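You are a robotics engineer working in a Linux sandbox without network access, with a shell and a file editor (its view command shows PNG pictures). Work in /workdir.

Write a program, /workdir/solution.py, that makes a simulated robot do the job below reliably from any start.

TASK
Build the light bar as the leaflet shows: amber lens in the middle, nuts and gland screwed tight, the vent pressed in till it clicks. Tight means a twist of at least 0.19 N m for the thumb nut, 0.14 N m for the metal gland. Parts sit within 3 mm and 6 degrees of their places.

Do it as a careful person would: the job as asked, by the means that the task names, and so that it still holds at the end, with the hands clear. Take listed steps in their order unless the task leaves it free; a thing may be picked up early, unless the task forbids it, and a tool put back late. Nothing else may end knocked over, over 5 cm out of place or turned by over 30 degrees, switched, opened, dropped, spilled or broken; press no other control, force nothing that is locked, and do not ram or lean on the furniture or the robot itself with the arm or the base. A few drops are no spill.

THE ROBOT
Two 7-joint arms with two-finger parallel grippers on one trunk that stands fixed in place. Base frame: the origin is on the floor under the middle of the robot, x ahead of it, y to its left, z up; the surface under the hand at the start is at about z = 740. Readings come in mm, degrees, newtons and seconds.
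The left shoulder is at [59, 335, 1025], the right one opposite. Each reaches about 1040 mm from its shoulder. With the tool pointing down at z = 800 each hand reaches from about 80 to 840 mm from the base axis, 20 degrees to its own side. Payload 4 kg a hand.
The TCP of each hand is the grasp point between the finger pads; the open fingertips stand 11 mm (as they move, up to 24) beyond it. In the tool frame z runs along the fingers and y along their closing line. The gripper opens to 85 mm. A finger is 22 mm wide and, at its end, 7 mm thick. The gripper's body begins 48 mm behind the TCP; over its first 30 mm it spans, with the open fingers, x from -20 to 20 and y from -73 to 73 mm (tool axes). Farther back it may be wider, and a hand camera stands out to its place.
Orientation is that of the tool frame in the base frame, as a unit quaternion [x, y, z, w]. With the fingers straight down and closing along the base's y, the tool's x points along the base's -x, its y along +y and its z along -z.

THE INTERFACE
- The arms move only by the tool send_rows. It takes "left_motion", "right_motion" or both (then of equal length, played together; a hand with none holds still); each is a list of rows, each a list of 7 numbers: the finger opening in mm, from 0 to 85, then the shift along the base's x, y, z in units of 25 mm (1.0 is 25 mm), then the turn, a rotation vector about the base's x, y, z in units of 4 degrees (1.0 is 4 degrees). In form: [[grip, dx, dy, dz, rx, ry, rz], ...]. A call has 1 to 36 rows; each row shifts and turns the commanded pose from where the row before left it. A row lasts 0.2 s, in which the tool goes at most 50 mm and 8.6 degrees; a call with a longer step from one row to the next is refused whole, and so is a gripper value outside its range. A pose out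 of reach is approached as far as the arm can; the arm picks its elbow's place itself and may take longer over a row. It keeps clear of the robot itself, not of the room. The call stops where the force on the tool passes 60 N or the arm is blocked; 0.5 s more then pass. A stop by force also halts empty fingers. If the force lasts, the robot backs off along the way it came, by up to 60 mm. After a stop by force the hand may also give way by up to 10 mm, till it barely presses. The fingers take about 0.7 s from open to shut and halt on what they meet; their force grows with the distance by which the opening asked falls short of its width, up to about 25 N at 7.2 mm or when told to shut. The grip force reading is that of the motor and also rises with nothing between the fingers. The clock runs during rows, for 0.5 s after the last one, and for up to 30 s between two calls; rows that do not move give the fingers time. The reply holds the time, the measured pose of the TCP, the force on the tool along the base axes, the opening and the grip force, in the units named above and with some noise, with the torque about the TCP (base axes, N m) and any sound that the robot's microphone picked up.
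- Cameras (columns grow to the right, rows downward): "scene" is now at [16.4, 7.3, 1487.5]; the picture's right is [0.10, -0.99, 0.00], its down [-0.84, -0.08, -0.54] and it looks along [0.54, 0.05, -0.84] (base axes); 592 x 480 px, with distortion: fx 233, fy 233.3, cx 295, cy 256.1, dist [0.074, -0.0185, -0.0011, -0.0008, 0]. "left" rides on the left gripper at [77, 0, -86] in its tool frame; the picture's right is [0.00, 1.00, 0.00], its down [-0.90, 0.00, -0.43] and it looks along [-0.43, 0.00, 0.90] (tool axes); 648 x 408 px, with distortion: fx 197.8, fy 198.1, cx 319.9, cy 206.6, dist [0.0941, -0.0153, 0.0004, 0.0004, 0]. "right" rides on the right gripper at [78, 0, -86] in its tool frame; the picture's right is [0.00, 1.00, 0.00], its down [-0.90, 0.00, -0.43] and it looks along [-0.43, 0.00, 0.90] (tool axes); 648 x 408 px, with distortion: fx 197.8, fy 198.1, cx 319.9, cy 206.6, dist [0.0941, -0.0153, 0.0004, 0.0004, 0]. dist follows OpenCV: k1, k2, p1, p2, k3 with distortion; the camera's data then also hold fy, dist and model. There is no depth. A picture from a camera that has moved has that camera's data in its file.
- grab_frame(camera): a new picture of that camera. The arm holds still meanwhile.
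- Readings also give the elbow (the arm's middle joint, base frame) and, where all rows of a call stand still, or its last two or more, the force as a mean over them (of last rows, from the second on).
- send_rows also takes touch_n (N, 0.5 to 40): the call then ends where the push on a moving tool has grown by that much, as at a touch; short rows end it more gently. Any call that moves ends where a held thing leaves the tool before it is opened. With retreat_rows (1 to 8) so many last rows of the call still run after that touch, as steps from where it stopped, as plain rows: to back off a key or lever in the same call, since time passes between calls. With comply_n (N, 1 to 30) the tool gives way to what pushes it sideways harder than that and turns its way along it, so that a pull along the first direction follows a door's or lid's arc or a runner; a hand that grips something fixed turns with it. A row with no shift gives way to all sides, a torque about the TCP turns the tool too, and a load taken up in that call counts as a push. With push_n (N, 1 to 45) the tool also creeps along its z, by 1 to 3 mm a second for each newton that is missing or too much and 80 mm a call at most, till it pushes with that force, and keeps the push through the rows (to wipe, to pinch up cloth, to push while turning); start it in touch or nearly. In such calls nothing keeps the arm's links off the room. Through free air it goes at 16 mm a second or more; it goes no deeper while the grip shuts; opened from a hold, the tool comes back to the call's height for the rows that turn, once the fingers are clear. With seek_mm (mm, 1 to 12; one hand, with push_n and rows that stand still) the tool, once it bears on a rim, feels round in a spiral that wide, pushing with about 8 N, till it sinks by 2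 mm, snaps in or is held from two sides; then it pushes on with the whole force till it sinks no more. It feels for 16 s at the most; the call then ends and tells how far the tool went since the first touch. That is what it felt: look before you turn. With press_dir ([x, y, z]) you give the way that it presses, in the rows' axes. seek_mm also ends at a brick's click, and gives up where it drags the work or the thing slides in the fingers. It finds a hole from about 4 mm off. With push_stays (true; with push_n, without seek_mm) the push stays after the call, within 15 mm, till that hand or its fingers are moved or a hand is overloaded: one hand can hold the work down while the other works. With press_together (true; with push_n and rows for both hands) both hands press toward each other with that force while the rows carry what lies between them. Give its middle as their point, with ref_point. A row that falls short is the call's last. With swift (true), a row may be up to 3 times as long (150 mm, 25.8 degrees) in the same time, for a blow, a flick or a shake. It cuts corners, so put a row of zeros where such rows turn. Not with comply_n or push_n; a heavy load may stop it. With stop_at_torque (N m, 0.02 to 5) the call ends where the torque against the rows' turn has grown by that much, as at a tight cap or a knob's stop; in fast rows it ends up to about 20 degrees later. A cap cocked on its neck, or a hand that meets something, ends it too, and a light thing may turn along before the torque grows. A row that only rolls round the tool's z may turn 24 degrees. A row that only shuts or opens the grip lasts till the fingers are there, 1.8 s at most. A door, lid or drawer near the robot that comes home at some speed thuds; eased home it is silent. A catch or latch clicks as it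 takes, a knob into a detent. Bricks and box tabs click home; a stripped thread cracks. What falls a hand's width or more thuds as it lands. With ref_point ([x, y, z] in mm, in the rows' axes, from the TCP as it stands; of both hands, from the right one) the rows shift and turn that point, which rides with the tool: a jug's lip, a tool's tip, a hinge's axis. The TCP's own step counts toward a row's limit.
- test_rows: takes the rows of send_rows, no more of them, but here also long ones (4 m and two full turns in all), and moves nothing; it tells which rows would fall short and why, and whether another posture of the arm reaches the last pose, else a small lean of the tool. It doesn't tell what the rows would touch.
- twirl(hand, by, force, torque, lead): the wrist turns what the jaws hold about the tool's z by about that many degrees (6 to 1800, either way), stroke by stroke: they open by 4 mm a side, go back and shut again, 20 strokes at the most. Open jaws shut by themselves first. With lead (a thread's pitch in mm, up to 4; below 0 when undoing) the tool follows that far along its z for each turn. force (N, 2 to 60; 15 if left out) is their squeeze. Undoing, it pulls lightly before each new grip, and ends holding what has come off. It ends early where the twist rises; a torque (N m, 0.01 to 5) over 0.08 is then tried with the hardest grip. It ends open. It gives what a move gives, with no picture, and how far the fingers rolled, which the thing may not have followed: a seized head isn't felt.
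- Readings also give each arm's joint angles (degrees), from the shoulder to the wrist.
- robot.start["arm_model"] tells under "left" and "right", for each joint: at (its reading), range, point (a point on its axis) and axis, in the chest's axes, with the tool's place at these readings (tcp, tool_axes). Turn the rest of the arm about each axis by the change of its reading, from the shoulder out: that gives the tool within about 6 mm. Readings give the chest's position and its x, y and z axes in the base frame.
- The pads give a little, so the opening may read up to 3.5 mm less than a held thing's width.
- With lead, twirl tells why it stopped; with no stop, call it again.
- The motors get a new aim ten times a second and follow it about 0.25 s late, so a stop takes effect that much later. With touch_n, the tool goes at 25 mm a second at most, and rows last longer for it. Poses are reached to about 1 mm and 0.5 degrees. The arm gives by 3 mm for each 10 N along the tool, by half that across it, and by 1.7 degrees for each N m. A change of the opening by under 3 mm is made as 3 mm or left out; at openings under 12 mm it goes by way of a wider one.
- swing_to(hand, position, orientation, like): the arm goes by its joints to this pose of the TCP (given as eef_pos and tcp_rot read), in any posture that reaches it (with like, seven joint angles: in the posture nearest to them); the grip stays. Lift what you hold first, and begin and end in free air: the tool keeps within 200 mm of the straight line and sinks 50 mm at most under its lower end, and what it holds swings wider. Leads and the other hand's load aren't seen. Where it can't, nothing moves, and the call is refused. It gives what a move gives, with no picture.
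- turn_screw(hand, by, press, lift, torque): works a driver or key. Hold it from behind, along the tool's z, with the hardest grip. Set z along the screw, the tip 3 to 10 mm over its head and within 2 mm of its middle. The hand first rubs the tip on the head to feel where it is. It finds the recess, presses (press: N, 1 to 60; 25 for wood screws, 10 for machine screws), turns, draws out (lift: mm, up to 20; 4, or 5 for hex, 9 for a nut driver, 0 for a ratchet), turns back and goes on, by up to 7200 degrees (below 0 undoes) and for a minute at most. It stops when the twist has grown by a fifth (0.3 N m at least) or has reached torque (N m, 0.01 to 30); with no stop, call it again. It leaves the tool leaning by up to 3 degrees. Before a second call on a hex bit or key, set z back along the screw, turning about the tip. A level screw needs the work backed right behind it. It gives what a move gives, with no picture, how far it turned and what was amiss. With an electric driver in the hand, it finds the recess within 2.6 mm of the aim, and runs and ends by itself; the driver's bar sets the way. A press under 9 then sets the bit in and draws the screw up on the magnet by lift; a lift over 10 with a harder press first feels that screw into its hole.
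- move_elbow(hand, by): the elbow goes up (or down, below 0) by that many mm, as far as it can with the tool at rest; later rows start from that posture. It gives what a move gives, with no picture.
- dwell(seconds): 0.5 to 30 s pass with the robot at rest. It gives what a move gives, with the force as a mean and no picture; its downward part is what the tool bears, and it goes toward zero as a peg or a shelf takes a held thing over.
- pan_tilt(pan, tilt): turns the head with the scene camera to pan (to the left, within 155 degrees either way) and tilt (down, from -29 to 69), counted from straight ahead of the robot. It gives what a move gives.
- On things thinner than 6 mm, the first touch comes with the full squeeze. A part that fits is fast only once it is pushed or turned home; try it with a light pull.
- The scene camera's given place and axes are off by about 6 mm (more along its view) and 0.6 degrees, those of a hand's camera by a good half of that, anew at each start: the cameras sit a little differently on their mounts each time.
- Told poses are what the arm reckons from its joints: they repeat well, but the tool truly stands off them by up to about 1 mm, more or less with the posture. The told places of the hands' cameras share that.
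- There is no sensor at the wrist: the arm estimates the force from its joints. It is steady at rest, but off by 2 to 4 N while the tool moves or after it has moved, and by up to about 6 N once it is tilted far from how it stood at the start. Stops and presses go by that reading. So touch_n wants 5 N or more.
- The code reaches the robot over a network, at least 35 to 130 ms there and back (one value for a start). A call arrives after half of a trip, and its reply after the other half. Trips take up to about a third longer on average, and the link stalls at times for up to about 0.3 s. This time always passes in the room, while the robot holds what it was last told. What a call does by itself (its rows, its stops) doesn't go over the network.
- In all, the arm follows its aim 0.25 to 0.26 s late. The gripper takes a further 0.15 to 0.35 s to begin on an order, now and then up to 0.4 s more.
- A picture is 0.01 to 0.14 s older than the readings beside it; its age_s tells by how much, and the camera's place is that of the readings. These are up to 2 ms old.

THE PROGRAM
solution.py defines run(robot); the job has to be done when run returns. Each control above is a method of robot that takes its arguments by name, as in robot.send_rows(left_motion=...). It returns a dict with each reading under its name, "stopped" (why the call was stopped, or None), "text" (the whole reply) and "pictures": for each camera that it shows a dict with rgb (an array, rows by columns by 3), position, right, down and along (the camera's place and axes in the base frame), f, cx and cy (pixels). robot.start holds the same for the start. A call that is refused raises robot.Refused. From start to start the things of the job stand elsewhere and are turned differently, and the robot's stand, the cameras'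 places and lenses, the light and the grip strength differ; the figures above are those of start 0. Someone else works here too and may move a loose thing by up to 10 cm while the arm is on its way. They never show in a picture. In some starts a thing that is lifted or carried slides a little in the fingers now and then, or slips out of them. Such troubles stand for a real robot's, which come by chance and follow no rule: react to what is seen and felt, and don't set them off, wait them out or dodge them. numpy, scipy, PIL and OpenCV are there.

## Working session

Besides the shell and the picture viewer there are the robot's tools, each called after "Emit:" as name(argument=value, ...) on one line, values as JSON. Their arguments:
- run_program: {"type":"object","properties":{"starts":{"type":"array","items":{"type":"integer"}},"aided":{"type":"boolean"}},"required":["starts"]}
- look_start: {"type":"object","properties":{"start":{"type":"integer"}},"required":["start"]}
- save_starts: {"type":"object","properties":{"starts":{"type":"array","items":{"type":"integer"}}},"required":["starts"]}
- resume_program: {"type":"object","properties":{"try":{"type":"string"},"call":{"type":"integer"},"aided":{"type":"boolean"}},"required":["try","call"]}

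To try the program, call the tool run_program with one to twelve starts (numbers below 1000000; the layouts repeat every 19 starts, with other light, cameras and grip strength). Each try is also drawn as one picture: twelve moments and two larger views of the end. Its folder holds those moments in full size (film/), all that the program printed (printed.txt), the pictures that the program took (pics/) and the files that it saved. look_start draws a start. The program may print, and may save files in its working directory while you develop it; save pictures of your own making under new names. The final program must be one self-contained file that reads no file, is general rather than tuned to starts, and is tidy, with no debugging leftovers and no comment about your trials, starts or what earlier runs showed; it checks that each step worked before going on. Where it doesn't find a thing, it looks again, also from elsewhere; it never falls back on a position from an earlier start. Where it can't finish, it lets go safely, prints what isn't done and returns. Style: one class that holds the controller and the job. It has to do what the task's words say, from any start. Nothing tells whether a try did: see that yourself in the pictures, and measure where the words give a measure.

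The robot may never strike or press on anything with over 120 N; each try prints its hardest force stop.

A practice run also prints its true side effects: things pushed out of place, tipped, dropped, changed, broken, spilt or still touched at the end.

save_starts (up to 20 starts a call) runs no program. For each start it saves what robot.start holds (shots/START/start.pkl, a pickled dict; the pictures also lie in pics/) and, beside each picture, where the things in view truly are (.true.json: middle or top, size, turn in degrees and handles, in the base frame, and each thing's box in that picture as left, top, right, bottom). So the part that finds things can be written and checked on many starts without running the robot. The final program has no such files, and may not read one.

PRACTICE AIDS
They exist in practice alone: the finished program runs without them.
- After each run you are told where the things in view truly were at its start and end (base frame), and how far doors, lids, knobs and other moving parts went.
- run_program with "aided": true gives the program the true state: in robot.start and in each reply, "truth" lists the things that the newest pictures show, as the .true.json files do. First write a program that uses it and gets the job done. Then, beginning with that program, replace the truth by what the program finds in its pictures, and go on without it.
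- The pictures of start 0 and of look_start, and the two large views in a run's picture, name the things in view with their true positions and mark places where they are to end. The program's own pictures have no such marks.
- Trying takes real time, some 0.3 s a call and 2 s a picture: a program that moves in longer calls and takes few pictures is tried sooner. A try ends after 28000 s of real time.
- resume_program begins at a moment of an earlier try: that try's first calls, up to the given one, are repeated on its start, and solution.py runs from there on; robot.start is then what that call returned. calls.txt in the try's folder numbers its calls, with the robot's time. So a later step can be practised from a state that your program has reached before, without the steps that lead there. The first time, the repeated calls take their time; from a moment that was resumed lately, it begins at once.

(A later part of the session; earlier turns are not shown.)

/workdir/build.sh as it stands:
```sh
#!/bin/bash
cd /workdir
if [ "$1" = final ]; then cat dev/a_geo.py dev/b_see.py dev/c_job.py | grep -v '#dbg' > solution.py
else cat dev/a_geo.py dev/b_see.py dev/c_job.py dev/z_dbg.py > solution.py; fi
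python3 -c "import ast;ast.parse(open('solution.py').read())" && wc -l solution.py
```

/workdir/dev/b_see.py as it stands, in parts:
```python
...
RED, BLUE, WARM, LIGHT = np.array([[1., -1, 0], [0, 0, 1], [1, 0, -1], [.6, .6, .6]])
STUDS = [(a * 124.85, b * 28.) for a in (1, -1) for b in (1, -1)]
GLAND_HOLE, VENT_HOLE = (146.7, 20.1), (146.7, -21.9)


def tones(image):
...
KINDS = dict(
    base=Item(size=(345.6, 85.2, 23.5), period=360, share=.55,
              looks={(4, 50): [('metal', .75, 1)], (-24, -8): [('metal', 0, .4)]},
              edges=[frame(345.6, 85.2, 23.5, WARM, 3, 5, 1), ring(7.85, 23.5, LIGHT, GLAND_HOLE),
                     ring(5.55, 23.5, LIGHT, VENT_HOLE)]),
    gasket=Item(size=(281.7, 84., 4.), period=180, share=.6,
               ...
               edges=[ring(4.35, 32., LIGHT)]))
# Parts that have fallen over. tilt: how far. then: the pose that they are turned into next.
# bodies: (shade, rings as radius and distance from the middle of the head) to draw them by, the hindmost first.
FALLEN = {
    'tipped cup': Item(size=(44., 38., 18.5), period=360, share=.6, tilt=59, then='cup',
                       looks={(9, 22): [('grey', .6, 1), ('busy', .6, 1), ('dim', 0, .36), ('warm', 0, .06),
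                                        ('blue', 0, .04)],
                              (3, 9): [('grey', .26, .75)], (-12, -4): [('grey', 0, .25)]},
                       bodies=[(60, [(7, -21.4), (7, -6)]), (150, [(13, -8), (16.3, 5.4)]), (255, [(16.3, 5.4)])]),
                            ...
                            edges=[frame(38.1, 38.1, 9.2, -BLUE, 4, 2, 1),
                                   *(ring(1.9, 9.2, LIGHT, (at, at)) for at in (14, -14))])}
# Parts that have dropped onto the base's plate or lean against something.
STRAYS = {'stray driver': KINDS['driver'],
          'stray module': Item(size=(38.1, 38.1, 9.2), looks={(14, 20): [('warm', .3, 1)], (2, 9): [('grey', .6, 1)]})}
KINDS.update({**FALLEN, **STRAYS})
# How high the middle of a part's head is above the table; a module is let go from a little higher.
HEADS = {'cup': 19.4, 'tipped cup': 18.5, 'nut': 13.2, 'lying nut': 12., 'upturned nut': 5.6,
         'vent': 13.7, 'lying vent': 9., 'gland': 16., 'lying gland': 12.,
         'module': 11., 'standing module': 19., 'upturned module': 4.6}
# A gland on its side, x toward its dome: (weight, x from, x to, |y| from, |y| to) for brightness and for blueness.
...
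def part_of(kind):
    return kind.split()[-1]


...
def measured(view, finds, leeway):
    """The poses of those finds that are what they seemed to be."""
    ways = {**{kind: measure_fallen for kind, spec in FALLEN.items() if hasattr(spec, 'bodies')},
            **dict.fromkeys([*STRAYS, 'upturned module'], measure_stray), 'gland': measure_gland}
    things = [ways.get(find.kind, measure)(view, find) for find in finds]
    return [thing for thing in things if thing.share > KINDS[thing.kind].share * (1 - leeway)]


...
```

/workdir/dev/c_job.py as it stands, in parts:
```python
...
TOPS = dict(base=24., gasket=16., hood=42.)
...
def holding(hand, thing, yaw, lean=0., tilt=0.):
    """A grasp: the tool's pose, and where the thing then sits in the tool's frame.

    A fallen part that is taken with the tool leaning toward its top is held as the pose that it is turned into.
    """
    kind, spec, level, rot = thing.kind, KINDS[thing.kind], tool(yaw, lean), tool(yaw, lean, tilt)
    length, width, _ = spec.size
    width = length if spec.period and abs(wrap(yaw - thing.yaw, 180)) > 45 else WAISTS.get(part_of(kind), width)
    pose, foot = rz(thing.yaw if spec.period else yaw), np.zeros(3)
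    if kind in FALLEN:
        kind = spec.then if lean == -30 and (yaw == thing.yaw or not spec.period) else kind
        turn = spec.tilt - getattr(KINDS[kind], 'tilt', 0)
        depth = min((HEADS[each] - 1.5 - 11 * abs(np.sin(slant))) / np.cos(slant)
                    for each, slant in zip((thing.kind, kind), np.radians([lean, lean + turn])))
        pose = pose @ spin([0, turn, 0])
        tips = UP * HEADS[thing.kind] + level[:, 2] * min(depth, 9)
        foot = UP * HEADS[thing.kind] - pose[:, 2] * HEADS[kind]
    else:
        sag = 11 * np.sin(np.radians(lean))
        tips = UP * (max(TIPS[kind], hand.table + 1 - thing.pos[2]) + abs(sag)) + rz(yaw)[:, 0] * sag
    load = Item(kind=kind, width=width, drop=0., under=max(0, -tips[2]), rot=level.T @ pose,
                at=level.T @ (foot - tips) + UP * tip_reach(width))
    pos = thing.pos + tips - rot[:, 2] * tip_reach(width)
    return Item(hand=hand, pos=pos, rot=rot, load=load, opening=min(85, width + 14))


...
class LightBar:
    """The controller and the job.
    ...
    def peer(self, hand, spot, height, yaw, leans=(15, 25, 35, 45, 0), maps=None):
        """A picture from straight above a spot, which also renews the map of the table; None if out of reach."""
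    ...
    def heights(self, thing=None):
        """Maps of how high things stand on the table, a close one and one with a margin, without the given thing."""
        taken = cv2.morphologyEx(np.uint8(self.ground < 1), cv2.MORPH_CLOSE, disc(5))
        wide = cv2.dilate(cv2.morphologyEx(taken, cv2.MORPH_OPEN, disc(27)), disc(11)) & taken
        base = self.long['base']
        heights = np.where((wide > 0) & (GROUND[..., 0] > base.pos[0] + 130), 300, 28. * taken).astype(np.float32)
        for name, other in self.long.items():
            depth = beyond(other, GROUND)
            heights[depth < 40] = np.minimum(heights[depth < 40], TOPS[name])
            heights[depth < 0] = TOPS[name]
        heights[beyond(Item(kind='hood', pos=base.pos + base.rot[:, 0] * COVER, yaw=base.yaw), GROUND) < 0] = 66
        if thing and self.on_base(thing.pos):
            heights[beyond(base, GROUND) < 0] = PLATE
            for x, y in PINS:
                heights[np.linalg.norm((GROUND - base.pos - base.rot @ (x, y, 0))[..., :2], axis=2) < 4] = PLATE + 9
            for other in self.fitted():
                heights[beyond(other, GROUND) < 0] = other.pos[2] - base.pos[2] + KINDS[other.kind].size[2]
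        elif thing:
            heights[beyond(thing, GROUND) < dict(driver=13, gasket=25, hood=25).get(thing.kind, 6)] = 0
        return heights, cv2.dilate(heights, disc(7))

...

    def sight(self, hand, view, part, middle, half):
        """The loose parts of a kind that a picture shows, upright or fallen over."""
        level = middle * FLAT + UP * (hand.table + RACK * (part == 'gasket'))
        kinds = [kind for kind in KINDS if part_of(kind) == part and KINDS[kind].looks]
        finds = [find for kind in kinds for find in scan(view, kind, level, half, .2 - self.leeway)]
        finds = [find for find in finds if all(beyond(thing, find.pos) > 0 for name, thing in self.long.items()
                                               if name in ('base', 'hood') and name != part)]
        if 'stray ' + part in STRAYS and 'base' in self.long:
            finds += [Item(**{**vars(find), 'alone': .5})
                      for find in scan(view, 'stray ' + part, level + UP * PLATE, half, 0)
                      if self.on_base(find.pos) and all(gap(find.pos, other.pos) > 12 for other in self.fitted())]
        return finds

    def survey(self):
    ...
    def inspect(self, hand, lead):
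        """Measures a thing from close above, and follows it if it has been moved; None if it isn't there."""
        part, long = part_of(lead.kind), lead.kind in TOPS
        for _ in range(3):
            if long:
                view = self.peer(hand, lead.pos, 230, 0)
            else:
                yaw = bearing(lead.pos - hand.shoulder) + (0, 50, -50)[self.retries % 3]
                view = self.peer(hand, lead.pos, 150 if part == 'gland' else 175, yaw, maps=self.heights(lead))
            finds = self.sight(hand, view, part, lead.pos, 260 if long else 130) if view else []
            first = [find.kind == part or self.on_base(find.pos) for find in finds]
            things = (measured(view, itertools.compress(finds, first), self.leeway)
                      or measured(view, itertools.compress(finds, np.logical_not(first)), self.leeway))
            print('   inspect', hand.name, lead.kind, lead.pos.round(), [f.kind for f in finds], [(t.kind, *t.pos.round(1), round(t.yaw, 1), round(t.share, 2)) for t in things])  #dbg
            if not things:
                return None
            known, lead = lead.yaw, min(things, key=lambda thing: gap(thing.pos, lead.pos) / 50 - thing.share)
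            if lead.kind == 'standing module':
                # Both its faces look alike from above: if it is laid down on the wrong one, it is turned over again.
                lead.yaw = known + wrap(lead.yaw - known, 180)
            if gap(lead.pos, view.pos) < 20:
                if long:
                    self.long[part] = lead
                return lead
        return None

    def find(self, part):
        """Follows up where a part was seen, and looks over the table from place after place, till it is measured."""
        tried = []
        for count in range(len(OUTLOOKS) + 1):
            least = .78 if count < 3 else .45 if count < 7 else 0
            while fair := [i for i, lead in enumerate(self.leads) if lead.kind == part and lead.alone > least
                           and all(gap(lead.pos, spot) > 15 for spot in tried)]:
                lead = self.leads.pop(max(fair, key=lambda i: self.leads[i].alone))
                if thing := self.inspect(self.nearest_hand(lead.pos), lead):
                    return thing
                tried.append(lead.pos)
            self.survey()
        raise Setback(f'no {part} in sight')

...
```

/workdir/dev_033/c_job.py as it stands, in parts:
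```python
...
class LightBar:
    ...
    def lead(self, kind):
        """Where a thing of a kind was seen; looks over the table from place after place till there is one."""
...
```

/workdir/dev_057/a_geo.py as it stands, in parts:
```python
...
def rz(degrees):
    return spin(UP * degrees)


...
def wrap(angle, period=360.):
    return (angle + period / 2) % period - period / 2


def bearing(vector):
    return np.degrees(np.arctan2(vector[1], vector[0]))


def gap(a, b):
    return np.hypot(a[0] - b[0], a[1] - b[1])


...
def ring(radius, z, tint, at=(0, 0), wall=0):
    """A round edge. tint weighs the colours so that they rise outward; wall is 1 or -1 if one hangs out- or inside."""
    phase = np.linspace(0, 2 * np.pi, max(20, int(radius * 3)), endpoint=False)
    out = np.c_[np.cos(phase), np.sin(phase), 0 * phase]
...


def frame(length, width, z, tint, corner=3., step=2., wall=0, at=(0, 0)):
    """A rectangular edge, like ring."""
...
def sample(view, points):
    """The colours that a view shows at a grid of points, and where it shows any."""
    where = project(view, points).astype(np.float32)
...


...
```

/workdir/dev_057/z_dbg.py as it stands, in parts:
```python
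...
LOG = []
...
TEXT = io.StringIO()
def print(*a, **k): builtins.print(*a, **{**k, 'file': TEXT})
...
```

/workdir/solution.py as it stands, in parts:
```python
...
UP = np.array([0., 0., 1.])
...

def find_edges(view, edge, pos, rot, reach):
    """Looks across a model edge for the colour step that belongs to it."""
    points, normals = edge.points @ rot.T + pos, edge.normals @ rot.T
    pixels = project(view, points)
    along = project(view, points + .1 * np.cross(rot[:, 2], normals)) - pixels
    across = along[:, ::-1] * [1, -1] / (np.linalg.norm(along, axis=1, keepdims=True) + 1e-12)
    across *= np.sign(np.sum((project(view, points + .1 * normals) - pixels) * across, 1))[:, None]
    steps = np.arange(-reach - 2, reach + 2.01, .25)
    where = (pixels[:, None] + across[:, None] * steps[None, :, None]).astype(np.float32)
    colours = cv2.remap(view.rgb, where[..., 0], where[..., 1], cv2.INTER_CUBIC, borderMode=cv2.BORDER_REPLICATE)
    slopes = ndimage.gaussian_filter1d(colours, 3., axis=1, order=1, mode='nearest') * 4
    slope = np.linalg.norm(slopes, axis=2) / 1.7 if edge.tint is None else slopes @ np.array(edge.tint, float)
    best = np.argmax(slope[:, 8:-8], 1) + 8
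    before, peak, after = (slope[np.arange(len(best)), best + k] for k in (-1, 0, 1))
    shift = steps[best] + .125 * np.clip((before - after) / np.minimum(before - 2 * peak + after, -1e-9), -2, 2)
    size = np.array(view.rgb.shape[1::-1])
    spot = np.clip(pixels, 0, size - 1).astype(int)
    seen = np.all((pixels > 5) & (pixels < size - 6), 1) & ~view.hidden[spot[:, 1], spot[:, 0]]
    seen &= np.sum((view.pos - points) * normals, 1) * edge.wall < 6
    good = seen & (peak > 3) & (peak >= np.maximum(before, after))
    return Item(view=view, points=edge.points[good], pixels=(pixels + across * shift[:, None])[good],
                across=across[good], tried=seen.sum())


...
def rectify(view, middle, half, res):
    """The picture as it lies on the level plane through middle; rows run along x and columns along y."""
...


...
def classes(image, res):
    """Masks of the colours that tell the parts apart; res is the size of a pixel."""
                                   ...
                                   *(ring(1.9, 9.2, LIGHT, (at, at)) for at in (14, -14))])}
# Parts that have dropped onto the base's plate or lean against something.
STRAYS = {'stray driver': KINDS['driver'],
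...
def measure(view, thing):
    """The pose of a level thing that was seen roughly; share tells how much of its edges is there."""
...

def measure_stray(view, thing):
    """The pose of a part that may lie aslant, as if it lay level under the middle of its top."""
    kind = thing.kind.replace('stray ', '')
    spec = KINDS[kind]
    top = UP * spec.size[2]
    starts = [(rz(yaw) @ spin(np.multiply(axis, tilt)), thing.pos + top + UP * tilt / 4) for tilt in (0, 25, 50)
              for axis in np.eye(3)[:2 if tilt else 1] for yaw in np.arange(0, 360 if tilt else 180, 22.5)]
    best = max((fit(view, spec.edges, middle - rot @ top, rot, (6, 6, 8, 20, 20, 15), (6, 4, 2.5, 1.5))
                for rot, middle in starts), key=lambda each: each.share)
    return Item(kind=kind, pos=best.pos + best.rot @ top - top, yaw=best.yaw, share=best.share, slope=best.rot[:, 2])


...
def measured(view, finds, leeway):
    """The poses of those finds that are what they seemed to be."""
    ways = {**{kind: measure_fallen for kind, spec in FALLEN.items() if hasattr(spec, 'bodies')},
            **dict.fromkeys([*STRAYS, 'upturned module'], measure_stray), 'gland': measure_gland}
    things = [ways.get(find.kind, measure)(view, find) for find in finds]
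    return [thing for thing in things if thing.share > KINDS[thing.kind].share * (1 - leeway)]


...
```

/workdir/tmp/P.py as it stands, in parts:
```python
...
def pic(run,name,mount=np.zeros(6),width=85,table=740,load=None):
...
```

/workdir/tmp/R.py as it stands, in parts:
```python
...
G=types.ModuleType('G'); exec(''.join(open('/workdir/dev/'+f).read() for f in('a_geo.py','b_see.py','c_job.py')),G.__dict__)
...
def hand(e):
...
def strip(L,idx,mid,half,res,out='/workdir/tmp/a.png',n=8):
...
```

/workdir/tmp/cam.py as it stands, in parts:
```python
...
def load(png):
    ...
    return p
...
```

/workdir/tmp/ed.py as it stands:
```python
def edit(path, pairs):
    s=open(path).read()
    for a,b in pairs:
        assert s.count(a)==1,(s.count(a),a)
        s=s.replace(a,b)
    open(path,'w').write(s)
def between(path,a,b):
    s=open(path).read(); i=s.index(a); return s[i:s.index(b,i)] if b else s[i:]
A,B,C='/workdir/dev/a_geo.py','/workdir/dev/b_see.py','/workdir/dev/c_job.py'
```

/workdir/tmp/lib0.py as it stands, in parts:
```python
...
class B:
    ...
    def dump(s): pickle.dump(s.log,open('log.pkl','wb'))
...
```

View /workdir/runs/058_start143/film.png

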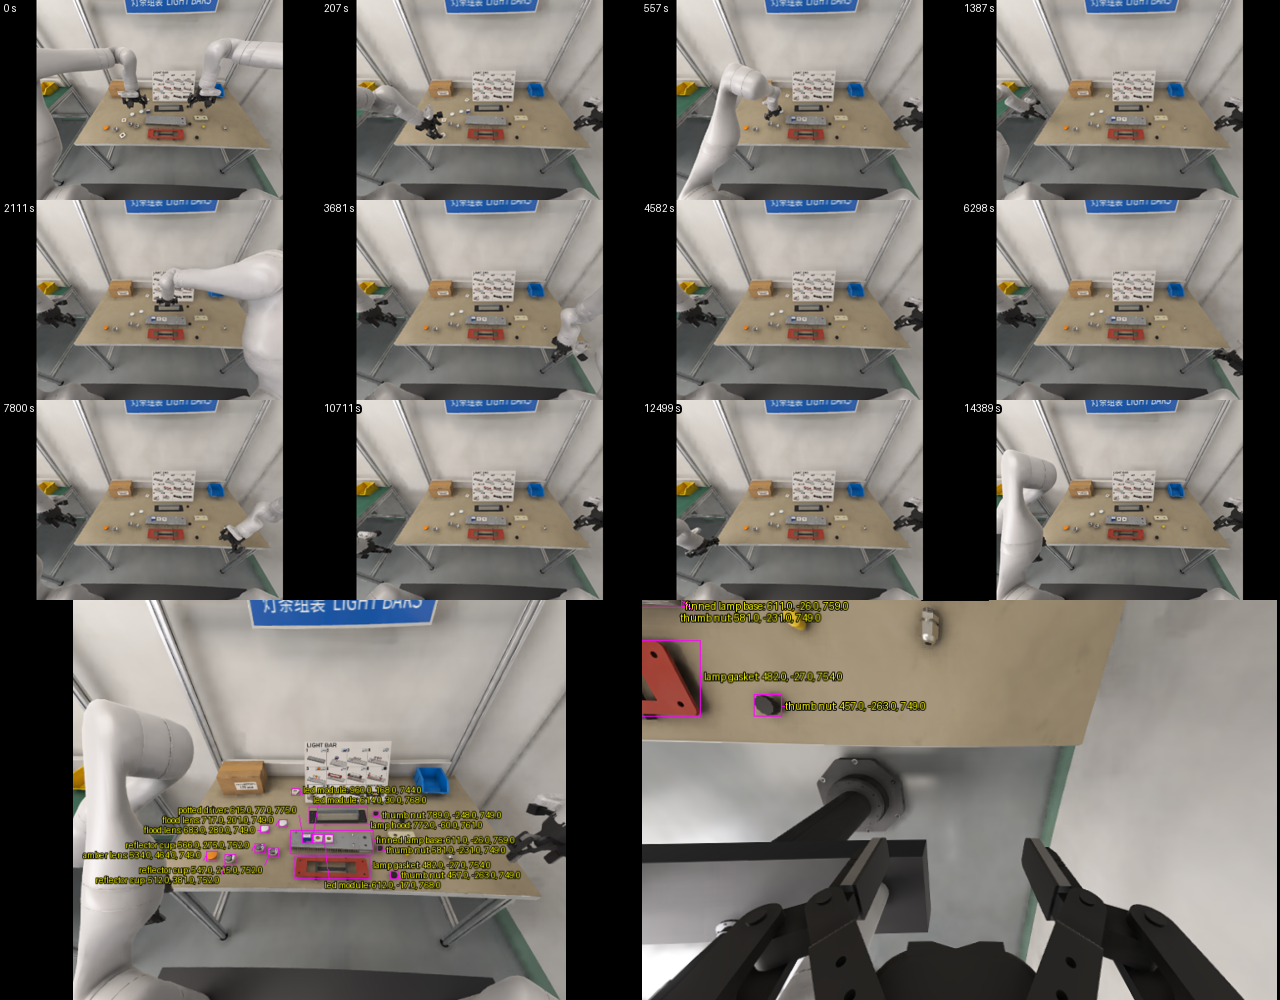

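```bash
cd /workdir/tmp; cat > t2.py <<'EOF'
import cv2,numpy as np,json
ims=[]
for run,names in (('058_start142',['121','137','141','144','147','160']),('058_start143',['238','241','245','296','322','890'])):
    for n in names:
        f=f'/workdir/runs/{run}/pics/{n}_left'; im=cv2.imread(f+'.png'); j=json.load(open(f+'.json'))
        im=cv2.resize(im[30:340,110:538],(600,435),interpolation=cv2.INTER_CUBIC)
        cv2.putText(im,f"{run[-3:]} {n} {j['position']}",(3,16),0,.55,(0,255,0),2); ims.append(im)
cv2.imwrite('a.png',np.vstack([np.hstack(ims[j:j+3]) for j in range(0,len(ims),3)]))
EOF
python3 t2.py; sed -n 100,150p ../runs/058_start142/calls.txt | tr '\n' ';'; echo; sed -n 215,245p ../runs/058_start143/calls.txt | tr '\n' ';'
```

```text
100 209.8 s grab_frame;101 212.2 s send_rows;102 213.2 s send_rows;103 214.4 s send_rows;104 214.5 s grab_frame;105 215.9 s send_rows;106 216.0 s test_rows;107 217.6 s send_rows;108 218.8 s send_rows;109 220.1 s send_rows;110 220.3 s test_rows;111 225.9 s send_rows;112 225.9 s grab_frame;113 226.8 s test_rows;114 229.0 s send_rows;115 229.1 s grab_frame;116 229.9 s test_rows;117 232.1 s send_rows;118 232.2 s grab_frame;119 233.1 s test_rows;120 238.7 s send_rows;121 238.8 s grab_frame;122 241.2 s send_rows;123 242.2 s send_rows;124 243.6 s send_rows;125 243.7 s grab_frame;126 245.1 s send_rows;127 245.2 s test_rows;128 246.8 s send_rows;129 248.0 s send_rows;130 249.2 s send_rows;131 249.4 s test_rows;132 252.8 s send_rows;133 252.8 s grab_frame;134 253.2 s test_rows;135 257.2 s send_rows;136 257.3 s grab_frame;137 262.6 s test_rows;138 265.0 s send_rows;139 265.1 s grab_frame;140 272.7 s send_rows;141 272.8 s test_rows;142 276.2 s send_rows;143 276.3 s grab_frame;144 283.8 s send_rows;145 283.9 s test_rows;146 287.7 s send_rows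;147 287.8 s grab_frame;148 292.3 s test_rows;149 295.3 s send_rows;150 295.4 s grab_frame;
215 366.7 s grab_frame;216 372.2 s test_rows;217 374.6 s send_rows;218 374.7 s grab_frame;219 382.6 s send_rows;220 382.7 s test_rows;221 386.1 s send_rows;222 386.1 s grab_frame;223 391.7 s test_rows;224 395.1 s send_rows;225 395.1 s grab_frame;226 397.9 s send_rows;227 398.0 s test_rows;228 402.2 s send_rows;229 402.3 s grab_frame;230 415.9 s test_rows;231 418.2 s send_rows;232 418.3 s grab_frame;233 433.0 s test_rows;234 435.6 s send_rows;235 435.7 s grab_frame;236 448.9 s test_rows;237 451.3 s send_rows;238 451.4 s grab_frame;239 469.6 s test_rows;240 472.4 s send_rows;241 472.5 s grab_frame;242 479.9 s test_rows;243 482.5 s send_rows;244 482.6 s grab_frame;245 495.3 s test_rows;
```

View /workdir/tmp/a.png

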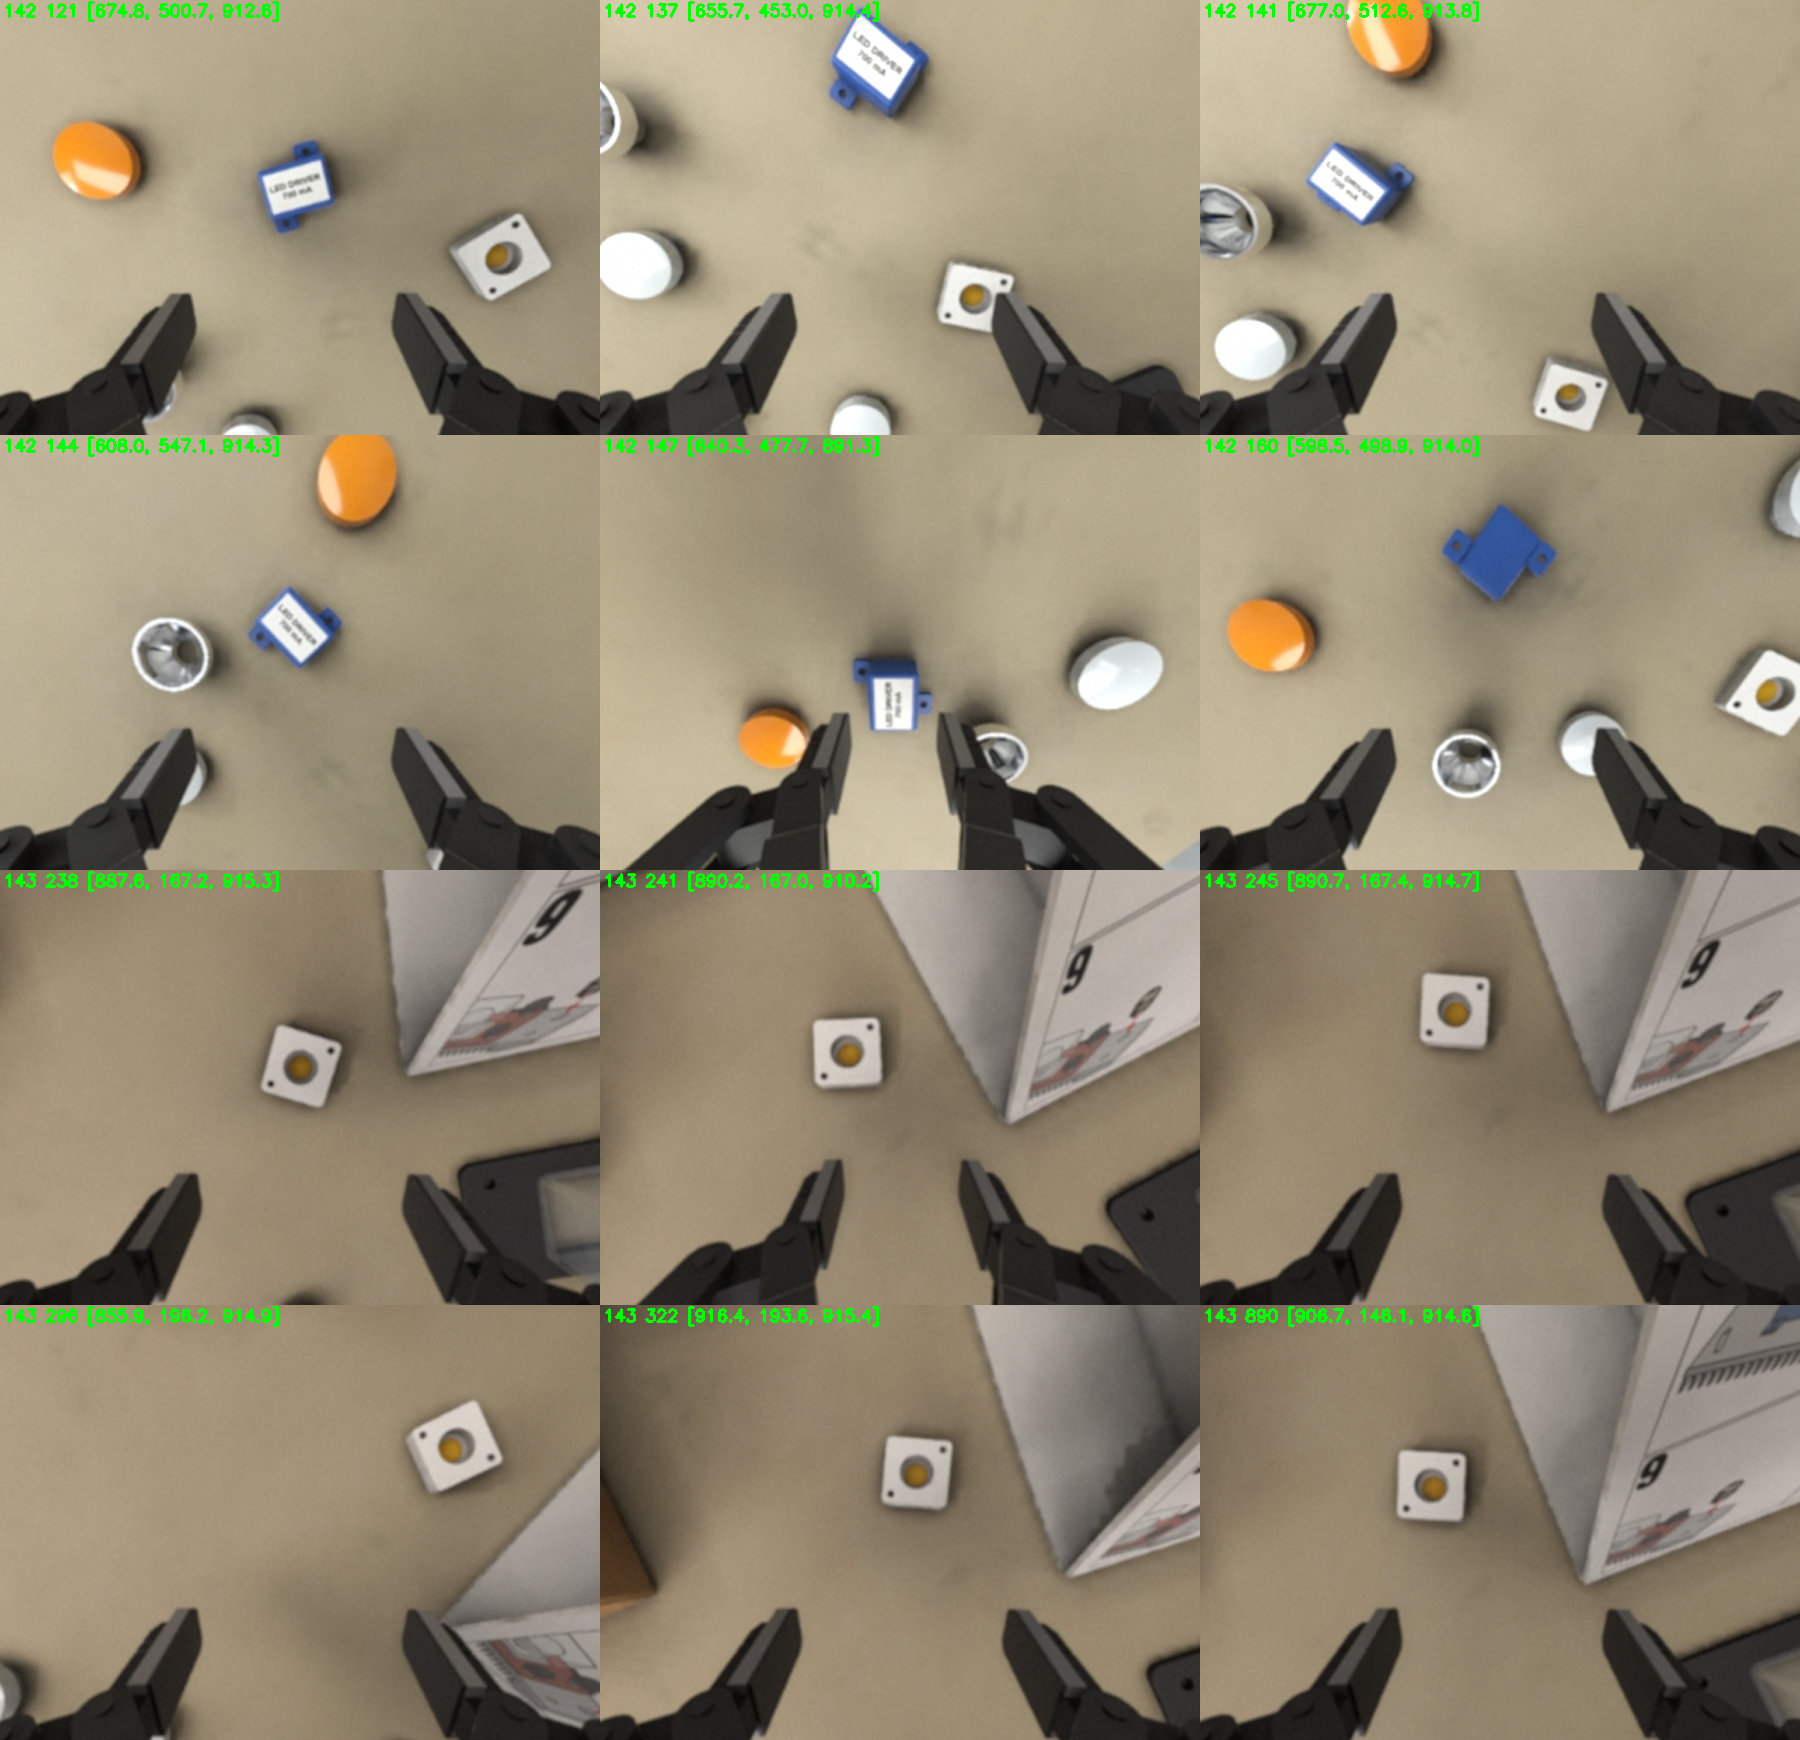

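```bash
cd /workdir/tmp; cat > e1.py <<'EOF'
from ed import *
edit(B,[
("# Parts that have fallen over. tilt: how far. then: the pose that they are turned into next.\n",
 "# Parts that have fallen over. tilt: how far. then: the pose that they are turned into next, by 90 degrees at most.\n"),
("""                                   *(ring(1.9, 9.2, LIGHT, (at, at)) for at in (14, -14))])}
""","""                                   *(ring(1.9, 9.2, LIGHT, (at, at)) for at in (14, -14))]),
    'lying driver': Item(size=(30.9, 35.6, 20.), period=360, share=.6, tilt=120, then='driver', looks=ALL_BLUE,
                         edges=[frame(30.9, 35.6, 19, WARM, 3, 2)]),
    'upturned driver': Item(size=(26.6, 35.6, 22.), period=360, share=.6, tilt=180, then='lying driver', looks=ALL_BLUE,
                            edges=[frame(26.6, 35.6, 22, WARM, 3, 2)]),
    'standing driver': Item(size=(26.6, 22., 35.6), period=360, share=.7, tilt=270, then='upturned driver',
                            looks=ALL_BLUE, edges=[frame(26.6, 22, 35.6, WARM, 3, 2)])}
"""),
("GLAND_HOLE, VENT_HOLE = (146.7, 20.1), (146.7, -21.9)\n","GLAND_HOLE, VENT_HOLE = (146.7, 20.1), (146.7, -21.9)\nALL_BLUE = {(3, 20): [('blue', .8, 1)], (-22, -16): [('blue', 0, .1)]}\n"),
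("'module': 11., 'standing module': 19., 'upturned module': 4.6}","'module': 11., 'standing module': 19., 'upturned module': 4.6,\n         'driver': 19.5, 'lying driver': 16.7, 'upturned driver': 11., 'standing driver': 22.}"),
("# How high the middle of a part's head is above the table; a module is let go from a little higher.","# How high the middle of a part's head is above the table; a module or the driver is let go from a little higher."),
("    return [thing for thing in things if thing.share > KINDS[thing.kind].share * (1 - leeway)]",
 "    return [thing for thing in things if thing.share > KINDS[thing.kind].share * (1 - leeway * (thing.kind not in PLAIN))]"),
("KINDS.update({**FALLEN, **STRAYS})\n","KINDS.update({**FALLEN, **STRAYS})\n# Poses that look like many other things: they get no leeway, and are looked for only where a part was handled.\nPLAIN = ('standing module', 'upturned module')\n"),
])
edit(B,[("    return [thing for thing in things if thing.share > KINDS[thing.kind].share * (1 - leeway * (thing.kind not in PLAIN))]",
"    return [thing for thing in things\n            if thing.share > KINDS[thing.kind].share * (1 if thing.kind in PLAIN else 1 - leeway)]")])
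edit(C,[
("turn = spec.tilt - getattr(KINDS[kind], 'tilt', 0)","turn = min(90, spec.tilt - getattr(KINDS[kind], 'tilt', 0))"),
("def sight(self, hand, view, part, middle, half):","def sight(self, hand, view, part, middle, half, handled=False):"),
("if part_of(kind) == part and KINDS[kind].looks]","if part_of(kind) == part and KINDS[kind].looks\n                 and (handled or kind not in PLAIN)]"),
("""        part, long = part_of(lead.kind), lead.kind in TOPS
""","""        part, long, handled = part_of(lead.kind), lead.kind in TOPS, getattr(lead, 'alone', 2) > 1
"""),
("""                view = self.peer(hand, lead.pos, 150 if part == 'gland' else 175, yaw, maps=self.heights(lead))
            finds = self.sight(hand, view, part, lead.pos, 260 if long else 130) if view else []
""","""                maps, inward = self.heights(lead), -rz(bearing(lead.pos - hand.shoulder))[:, 0]
                views = (self.peer(hand, lead.pos + inward * back, 150 if part == 'gland' else 175, yaw, maps=maps)
                         for back in (0, 45, 90))
                view = next(filter(None, views), None)
            finds = self.sight(hand, view, part, lead.pos, 260 if long else 130, handled) if view else []
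"""),
("""            known, lead = lead.yaw, min(things, key=lambda thing: gap(thing.pos, lead.pos) / 50 - thing.share)
            if lead.kind == 'standing module':
                # Both its faces look alike from above: if it is laid down on the wrong one, it is turned over again.
                lead.yaw = known + wrap(lead.yaw - known, 180)
            if gap(lead.pos, view.pos) < 20:
""","""            known, lead = lead, min(things, key=lambda thing: gap(thing.pos, lead.pos) / 50 - thing.share)
            if lead.kind in ('standing module', 'lying driver'):
                # Both its faces look alike from above: if it is laid down on the wrong one, it is turned over again.
                lead.yaw = known.yaw + wrap(lead.yaw - known.yaw, 180)
            if gap(lead.pos, known.pos) < 20:
"""),
("all(gap(lead.pos, spot) > 15 for spot in tried)]","all(gap(lead.pos, other.pos) > 15 for other in tried)]"),
("""                tried.append(lead.pos)
            self.survey()
""","""                tried.append(lead)
            self.survey()
        self.leads += [lead for lead in tried if lead.alone > 1]
"""),
("dict(driver=13, gasket=25, hood=25).get(thing.kind, 6)","dict(driver=13, gasket=25, hood=25).get(part_of(thing.kind), 6)"),
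])
EOF
python3 e1.py; cat > t1.py <<'EOF'
from P import *
import time
for n in ('160','164','217','141','121'):
    v=pic('058_start142',n+'_left'); job=G.LightBar.__new__(G.LightBar); job.long={}; job.leeway=0; job.done=[]
    t0=time.time(); fs=job.sight(G.Item(table=740.),v,'driver',v.pos,300 if v.pos[2]>1000 else 130,True)
    print(n,[(f.kind,*f.pos.round()[:2],round(f.alone,2),[(*m.pos.round(1),round(m.yaw),round(m.share,2)) for m in G.measured(v,[f],.9)]) for f in fs],round(time.time()-t0))
EOF
python3 t1.py
```

```text
160 [('lying driver', 629.0, 476.0, 0.73, [(627.4, 475.6, 740.0, 23, 0.44)]), ('upturned driver', 627.0, 469.0, 0.68, [(626.3, 470.3, 740.0, 109, 0.5)]), ('upturned driver', 632.0, 487.0, 0.66, [(631.2, 484.5, 740.0, 97, 0.21)]), ('standing driver', 626.0, 478.0, 0.75, [(626.9, 478.9, 740.0, 113, 0.25)])] 3
164 [('lying driver', 627.0, 471.0, 0.66, [(629.5, 478.1, 740.0, 16, 0.81)]), ('lying driver', 638.0, 491.0, 0.65, [(639.1, 482.3, 740.0, 29, 0.44)]), ('upturned driver', 624.0, 467.0, 0.6, [(626.1, 472.1, 740.0, 109, 0.58)]), ('upturned driver', 635.0, 489.0, 0.61, [(630.2, 483.5, 740.0, 107, 0.5)]), ('standing driver', 622.0, 469.0, 0.63, [(627.3, 472.1, 740.0, 17, 0.69)]), ('standing driver', 631.0, 488.0, 0.6, [(633.2, 487.1, 740.0, 19, 0.47)])] 5
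217 [('lying driver', 628.0, 474.0, 0.66, [(629.6, 478.3, 740.0, 17, 0.79)]), ('lying driver', 637.0, 491.0, 0.64, [(634.6, 482.8, 740.0, 107, 0.4)]), ('upturned driver', 624.0, 468.0, 0.61, [(626.1, 472.2, 740.0, 109, 0.58)]), ('upturned driver', 634.0, 488.0, 0.59, [(639.1, 481.8, 740.0, 19, 0.5)]), ('standing driver', 625.0, 473.0, 0.62, [(627.3, 472.2, 740.0, 17, 0.69)]), ('standing driver', 633.0, 489.0, 0.61, [(632.9, 487.0, 740.0, 16, 0.44)])] 6
141 [('driver', 611.0, 546.0, 0.85, [(608.8, 547.9, 740.0, 115, 0.94)]), ('stray driver', 611.0, 546.0, 0.85, [(609.7, 547.5, 741.8, 115, 0.94)])] 11
121 [('driver', 679.0, 500.0, 0.94, [(678.5, 500.2, 740.0, 121, 0.97)]), ('stray driver', 679.0, 500.0, 0.94, [(678.4, 500.3, 743.0, 121, 1.0)])] 14
```

```bash
cd /workdir/tmp; cat > t2.py <<'EOF'
from P import *
ims=[]
for n,pos,yaw,z in (('160',(629,478),18,762),('121',(678.5,500.2),31,743),('144',(608.8,547.9),25,743)):
    v=pic('058_start142',n+'_left'); x,y=np.mgrid[-200:201,-200:201]*.16
    img,valid=G.sample(v,np.array([*pos,z])+np.stack([x,y,0*x],-1)@G.rz(yaw).T)
    im=np.ascontiguousarray(np.clip(img[...,::-1]*1.3,0,255).astype(np.uint8))
    for k in range(-30,31,10):
        p=int(200+k/.16); cv2.line(im,(p,0),(p,400),(0,255,0),1); cv2.line(im,(0,p),(400,p),(0,255,0),1)
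    ims.append(im)
cv2.imwrite('a.png',np.hstack(ims))
EOF
python3 t2.py; grep -n -i "driver" ../dev/d_data.py | head
```

```text
123:            for name, n in ((('cup', 3), ('module', 1), ('flood', 1), ('amber', 1), ('driver', 1)) if side > 0 else (('nut', 1),)):
```

View /workdir/tmp/a.png

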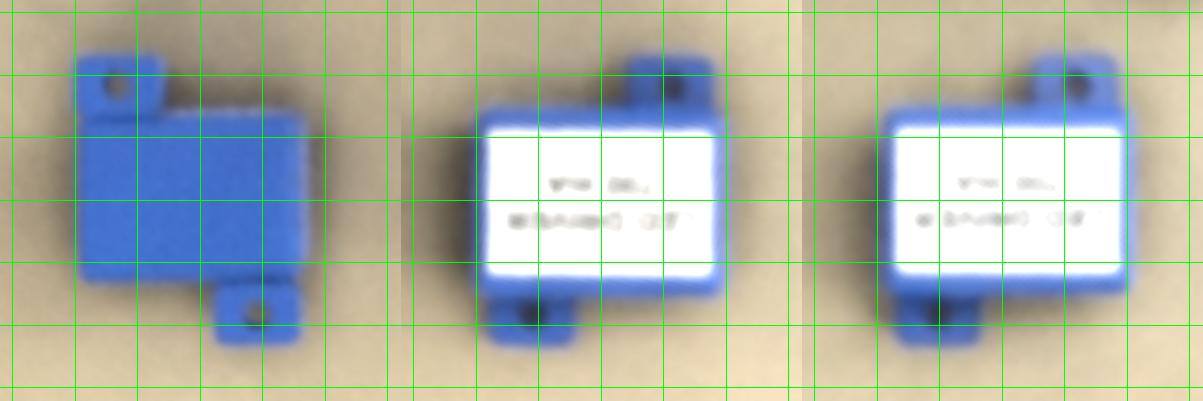

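```bash
cd /workdir/tmp; cat > e1.py <<'EOF'
from ed import *
edit(B,[
(between(B,"    'lying driver': Item(","# Parts that have dropped"),
"""    'lying driver': Item(size=(31., 35.6, 22.), period=360, share=.62, tilt=120, then='driver', looks=ALL_BLUE,
                         edges=[draped(frame(31, 35.6, 0, WARM, 2, 2), (-15.5, -4.6, 15.5), (9, 33.3, 24.4))]),
    'upturned driver': Item(size=(26.6, 35.6, 22.), period=360, share=.6, tilt=180, then='lying driver', looks=ALL_BLUE,
                            edges=[frame(26.6, 35.6, 22, WARM), *(frame(10, 14, 22, WARM, 1.5, at=at) for at in EARS),
                                   *(ring(2.2, 22, -WARM, at) for at in EARS)]),
    'standing driver': Item(size=(26.6, 22., 35.6), period=360, share=.72, tilt=270, then='upturned driver',
                            looks=ALL_BLUE, edges=[frame(26.6, 22, 35.6, WARM)])}
"""),
("ALL_BLUE = {(3, 20): [('blue', .8, 1)], (-22, -16): [('blue', 0, .1)]}\n","EARS = [(18.3, 11.), (-18.3, -11.)]\nALL_BLUE = {(-2, 20): [('blue', .7, 1)], (-24, -18): [('blue', 0, .1)]}\n"),
("def measure_stray(view, thing):","""def measure_blue(view, thing):
    \"\"\"The pose of a driver that has fallen over, starting from the middle of its colour.\"\"\"
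    top = UP * KINDS[thing.kind].size[2]
    image, _, points = rectify(view, thing.pos + top, (40, 40), 1.)
    middle = np.vstack([points[classes(image, 1.)['blue']], thing.pos + top]).mean(0)
    return measure(view, Item(kind=thing.kind, pos=middle - top, yaw=0.))


def measure_stray(view, thing):"""),
("""            **dict.fromkeys([*STRAYS""","""            **{kind: measure_blue for kind, spec in FALLEN.items() if spec.looks is ALL_BLUE},
            **dict.fromkeys([*STRAYS"""),
])
edit(A,[("def find_edges(","""def draped(edge, x, z):
    \"\"\"An edge that is laid over a ridge with these heights along x.\"\"\"
    return Item(**{**vars(edge), 'points': edge.points + np.outer(np.interp(edge.points[:, 0], x, z), UP)})


def find_edges(""")])
EOF
python3 e1.py; sed -i "s/('160','164','217','141','121')/('160','164','217')/" t1.py; python3 t1.py; cat > ../dev/z_resume.py <<'EOF'


class Proxy:
    def __init__(self, robot):
        a, b = robot.grab_frame(camera='left'), robot.grab_frame(camera='right')
        self._r, self.start = robot, {**a, **b, 'pictures': {**a['pictures'], **b['pictures']}}
    def __getattr__(self, name): return getattr(self._r, name)
def run(robot):
    try:
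        job = LightBar(Proxy(robot))
        job.done = [s.kind for s in job.todo[:SKIP]]; job.todo = job.todo[SKIP:SKIP + COUNT] + [s for s in job.todo if s.kind == 'gasket']
        job.run()
    except Exception: print(traceback.format_exc())
    finally:
        pickle.dump(LOG, open('log.pkl', 'wb')); open('dev.txt', 'w').write(TEXT.getvalue())
        builtins.print(TEXT.getvalue().count('Setback:'), 'setbacks;', TEXT.getvalue().strip().split('\n')[-1][-100:])
LightBar.final = lambda self: None
_build = LightBar.build
LightBar.build = lambda self, step: step.kind == 'gasket' or _build(self, step)
_survey = LightBar.survey
def survey(self):
    self.surveys = getattr(self, 'surveys', 0) + 1
    if self.surveys > MOST: raise RuntimeError('enough')
    _survey(self)
LightBar.survey = survey
EOF
cd ..; ./build.sh; cat dev/z_resume.py >> solution.py; echo "SKIP, COUNT, MOST = 0, 1, 13" >> solution.py; sed -n 150,165p runs/058_start142/calls.txt | tr '\n' ';'
```

```text
160 [('lying driver', 629.0, 477.0, 0.76, [(631.2, 478.8, 740.0, 19, 0.36)]), ('upturned driver', 628.0, 477.0, 0.61, [(629.3, 476.2, 740.0, 18, 0.68)]), ('standing driver', 626.0, 479.0, 0.75, [(627.0, 478.8, 740.0, 113, 0.25)])] 5
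164 [('lying driver', 627.0, 476.0, 0.65, [(625.9, 477.5, 740.0, 22, 0.66)]), ('upturned driver', 627.0, 469.0, 0.57, [(629.1, 478.1, 740.0, 18, 0.72)]), ('upturned driver', 635.0, 489.0, 0.58, [(629.1, 478.1, 740.0, 18, 0.72)]), ('standing driver', 624.0, 475.0, 0.55, [(627.3, 472.0, 740.0, 16, 0.69)])] 5
217 [('lying driver', 627.0, 476.0, 0.65, [(626.4, 477.9, 740.0, 18, 0.62)]), ('upturned driver', 627.0, 470.0, 0.55, [(629.1, 478.2, 740.0, 18, 0.71)]), ('upturned driver', 635.0, 491.0, 0.62, [(629.1, 478.2, 740.0, 18, 0.71)]), ('standing driver', 625.0, 476.0, 0.54, [(627.3, 472.1, 740.0, 16, 0.69)])] 3
1371 solution.py
150 295.4 s grab_frame;151 300.7 s test_rows;152 303.9 s send_rows;153 304.0 s grab_frame;154 312.4 s send_rows;155 315.9 s swing_to;156 316.0 s test_rows;157 319.2 s send_rows;158 319.2 s grab_frame;159 324.7 s test_rows;160 327.6 s send_rows;161 327.7 s grab_frame;162 333.2 s test_rows;163 336.5 s send_rows;164 336.6 s grab_frame;165 341.7 s test_rows;
```

Emit:
resume_program(try="058_start142", call=158, aided=true)

```text
start 142: the program ran to its end; ended at 320 s after 2 calls; force stops 0; side effects: none; picture: runs/059_start142/film.png
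truly, at the start (base frame, mm): finned lamp base middle [595.0, 71.0, 759.0], turned -89.0 degrees; potted driver middle [677.0, 500.0, 751.0], turned -60.0 degrees; led module middle [473.0, 313.0, 744.0], turned 179.0 degrees; reflector cup middle [839.0, 319.0, 752.0], turned 91.0 degrees; flood lens middle [507.0, 487.0, 749.0], turned 82.0 degrees; led module middle [668.0, 373.0, 744.0], turned 140.0 degrees; reflector cup middle [400.0, 373.0, 752.0], turned 85.0 degrees; amber lens middle [662.0, 606.0, 749.0], turned -100.0 degrees; led module middle [478.0, 387.0, 744.0], turned -150.0 degrees; reflector cup middle [542.0, 555.0, 752.0], turned 14.0 degrees; flood lens middle [562.0, 331.0, 749.0], turned 62.0 degrees; lamp gasket middle [466.0, 88.0, 754.0], turned -87.0 degrees; lamp hood middle [715.0, 136.0, 761.0], turned -89.0 degrees; thumb nut middle [424.0, -167.0, 749.0], turned 58.0 degrees; thumb nut middle [733.0, -145.0, 749.0], turned -171.0 degrees; thumb nut middle [685.0, -83.0, 749.0], turned 34.0 degrees
truly, at the end (base frame, mm): finned lamp base middle [595.0, 71.0, 759.0], turned -89.0 degrees; potted driver middle [628.0, 477.0, 751.0], turned 108.0 degrees; led module middle [473.0, 313.0, 744.0], turned 179.0 degrees; reflector cup middle [839.0, 319.0, 752.0], turned 91.0 degrees; flood lens middle [507.0, 487.0, 749.0], turned 82.0 degrees; led module middle [668.0, 373.0, 744.0], turned 140.0 degrees; reflector cup middle [400.0, 373.0, 752.0], turned 85.0 degrees; amber lens middle [662.0, 606.0, 749.0], turned -100.0 degrees; led module middle [478.0, 387.0, 744.0], turned -150.0 degrees; reflector cup middle [542.0, 555.0, 752.0], turned 14.0 degrees; flood lens middle [562.0, 331.0, 749.0], turned 62.0 degrees; lamp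 gasket middle [466.0, 88.0, 754.0], turned -87.0 degrees; lamp hood middle [715.0, 136.0, 761.0], turned -89.0 degrees; thumb nut middle [424.0, -167.0, 749.0], turned 58.0 degrees; thumb nut middle [733.0, -145.0, 749.0], turned -171.0 degrees; thumb nut middle [685.0, -83.0, 749.0], turned 34.0 degrees
0 setbacks; AttributeError: 'types.SimpleNamespace' object has no attribute 'pos'
```

```bash
cd /workdir; cat runs/059_start142/dev.txt | tail -8; sed -i "s/self._r, self.start = robot, {\*\*a, \*\*b,/self._r, self.start = robot, {**robot.start, **robot.send_rows(left_motion=[[85, 0, 0, 0, 0, 0, 0]], right_motion=[[85, 0, 0, 0, 0, 0, 0]]),/" dev/z_resume.py; ./build.sh; cat dev/z_resume.py >> solution.py; echo "SKIP, COUNT, MOST = 0, 1, 13" >> solution.py; grep -n "self._r, " solution.py
```

```text
  File "solution.py", line 670, in __init__
    self.resync(hand)
    ~~~~~~~~~~~^^^^^^
  File "solution.py", line 696, in resync
    ahead = bearing(hand.pos + hand.rot @ WRIST_AT - hand.shoulder) - np.sign(hand.shoulder[1]) * hand.joints[6]
                    ^^^^^^^^
AttributeError: 'types.SimpleNamespace' object has no attribute 'pos'

1371 solution.py
1377:        self._r, self.start = robot, {**robot.start, **robot.send_rows(left_motion=[[85, 0, 0, 0, 0, 0, 0]], right_motion=[[85, 0, 0, 0, 0, 0, 0]]), 'pictures': {**a['pictures'], **b['pictures']}}
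1378:    def __getattr__(self, name): return getattr(self._r, name)
```

Emit:
resume_program(try="058_start142", call=158, aided=true)

```text
start 142: the program ran to its end; ended at 664 s after 223 calls; force stops 0; side effects: none; picture: runs/060_start142/film.png
truly, at the start (base frame, mm): finned lamp base middle [595.0, 71.0, 759.0], turned -89.0 degrees; potted driver middle [677.0, 500.0, 751.0], turned -60.0 degrees; led module middle [473.0, 313.0, 744.0], turned 179.0 degrees; reflector cup middle [839.0, 319.0, 752.0], turned 91.0 degrees; flood lens middle [507.0, 487.0, 749.0], turned 82.0 degrees; led module middle [668.0, 373.0, 744.0], turned 140.0 degrees; reflector cup middle [400.0, 373.0, 752.0], turned 85.0 degrees; amber lens middle [662.0, 606.0, 749.0], turned -100.0 degrees; led module middle [478.0, 387.0, 744.0], turned -150.0 degrees; reflector cup middle [542.0, 555.0, 752.0], turned 14.0 degrees; flood lens middle [562.0, 331.0, 749.0], turned 62.0 degrees; lamp gasket middle [466.0, 88.0, 754.0], turned -87.0 degrees; lamp hood middle [715.0, 136.0, 761.0], turned -89.0 degrees; thumb nut middle [424.0, -167.0, 749.0], turned 58.0 degrees; thumb nut middle [733.0, -145.0, 749.0], turned -171.0 degrees; thumb nut middle [685.0, -83.0, 749.0], turned 34.0 degrees
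truly, at the end (base frame, mm): finned lamp base middle [595.0, 71.0, 759.0], turned -89.0 degrees; potted driver middle [593.0, 175.0, 775.0], turned 91.0 degrees; led module middle [473.0, 313.0, 744.0], turned 179.0 degrees; reflector cup middle [839.0, 319.0, 752.0], turned 91.0 degrees; flood lens middle [507.0, 487.0, 749.0], turned 82.0 degrees; led module middle [668.0, 373.0, 744.0], turned 140.0 degrees; reflector cup middle [400.0, 373.0, 752.0], turned 85.0 degrees; amber lens middle [662.0, 606.0, 749.0], turned -100.0 degrees; led module middle [478.0, 387.0, 744.0], turned -150.0 degrees; reflector cup middle [542.0, 555.0, 752.0], turned 14.0 degrees; flood lens middle [562.0, 331.0, 749.0], turned 62.0 degrees; lamp gasket middle [466.0, 88.0, 754.0], turned -87.0 degrees; lamp hood middle [715.0, 136.0, 761.0], turned -89.0 degrees; thumb nut middle [424.0, -167.0, 749.0], turned 58.0 degrees; thumb nut middle [733.0, -145.0, 749.0], turned -171.0 degrees; thumb nut middle [685.0, -83.0, 749.0], turned 34.0 degrees
0 setbacks; The light bar is built.
```

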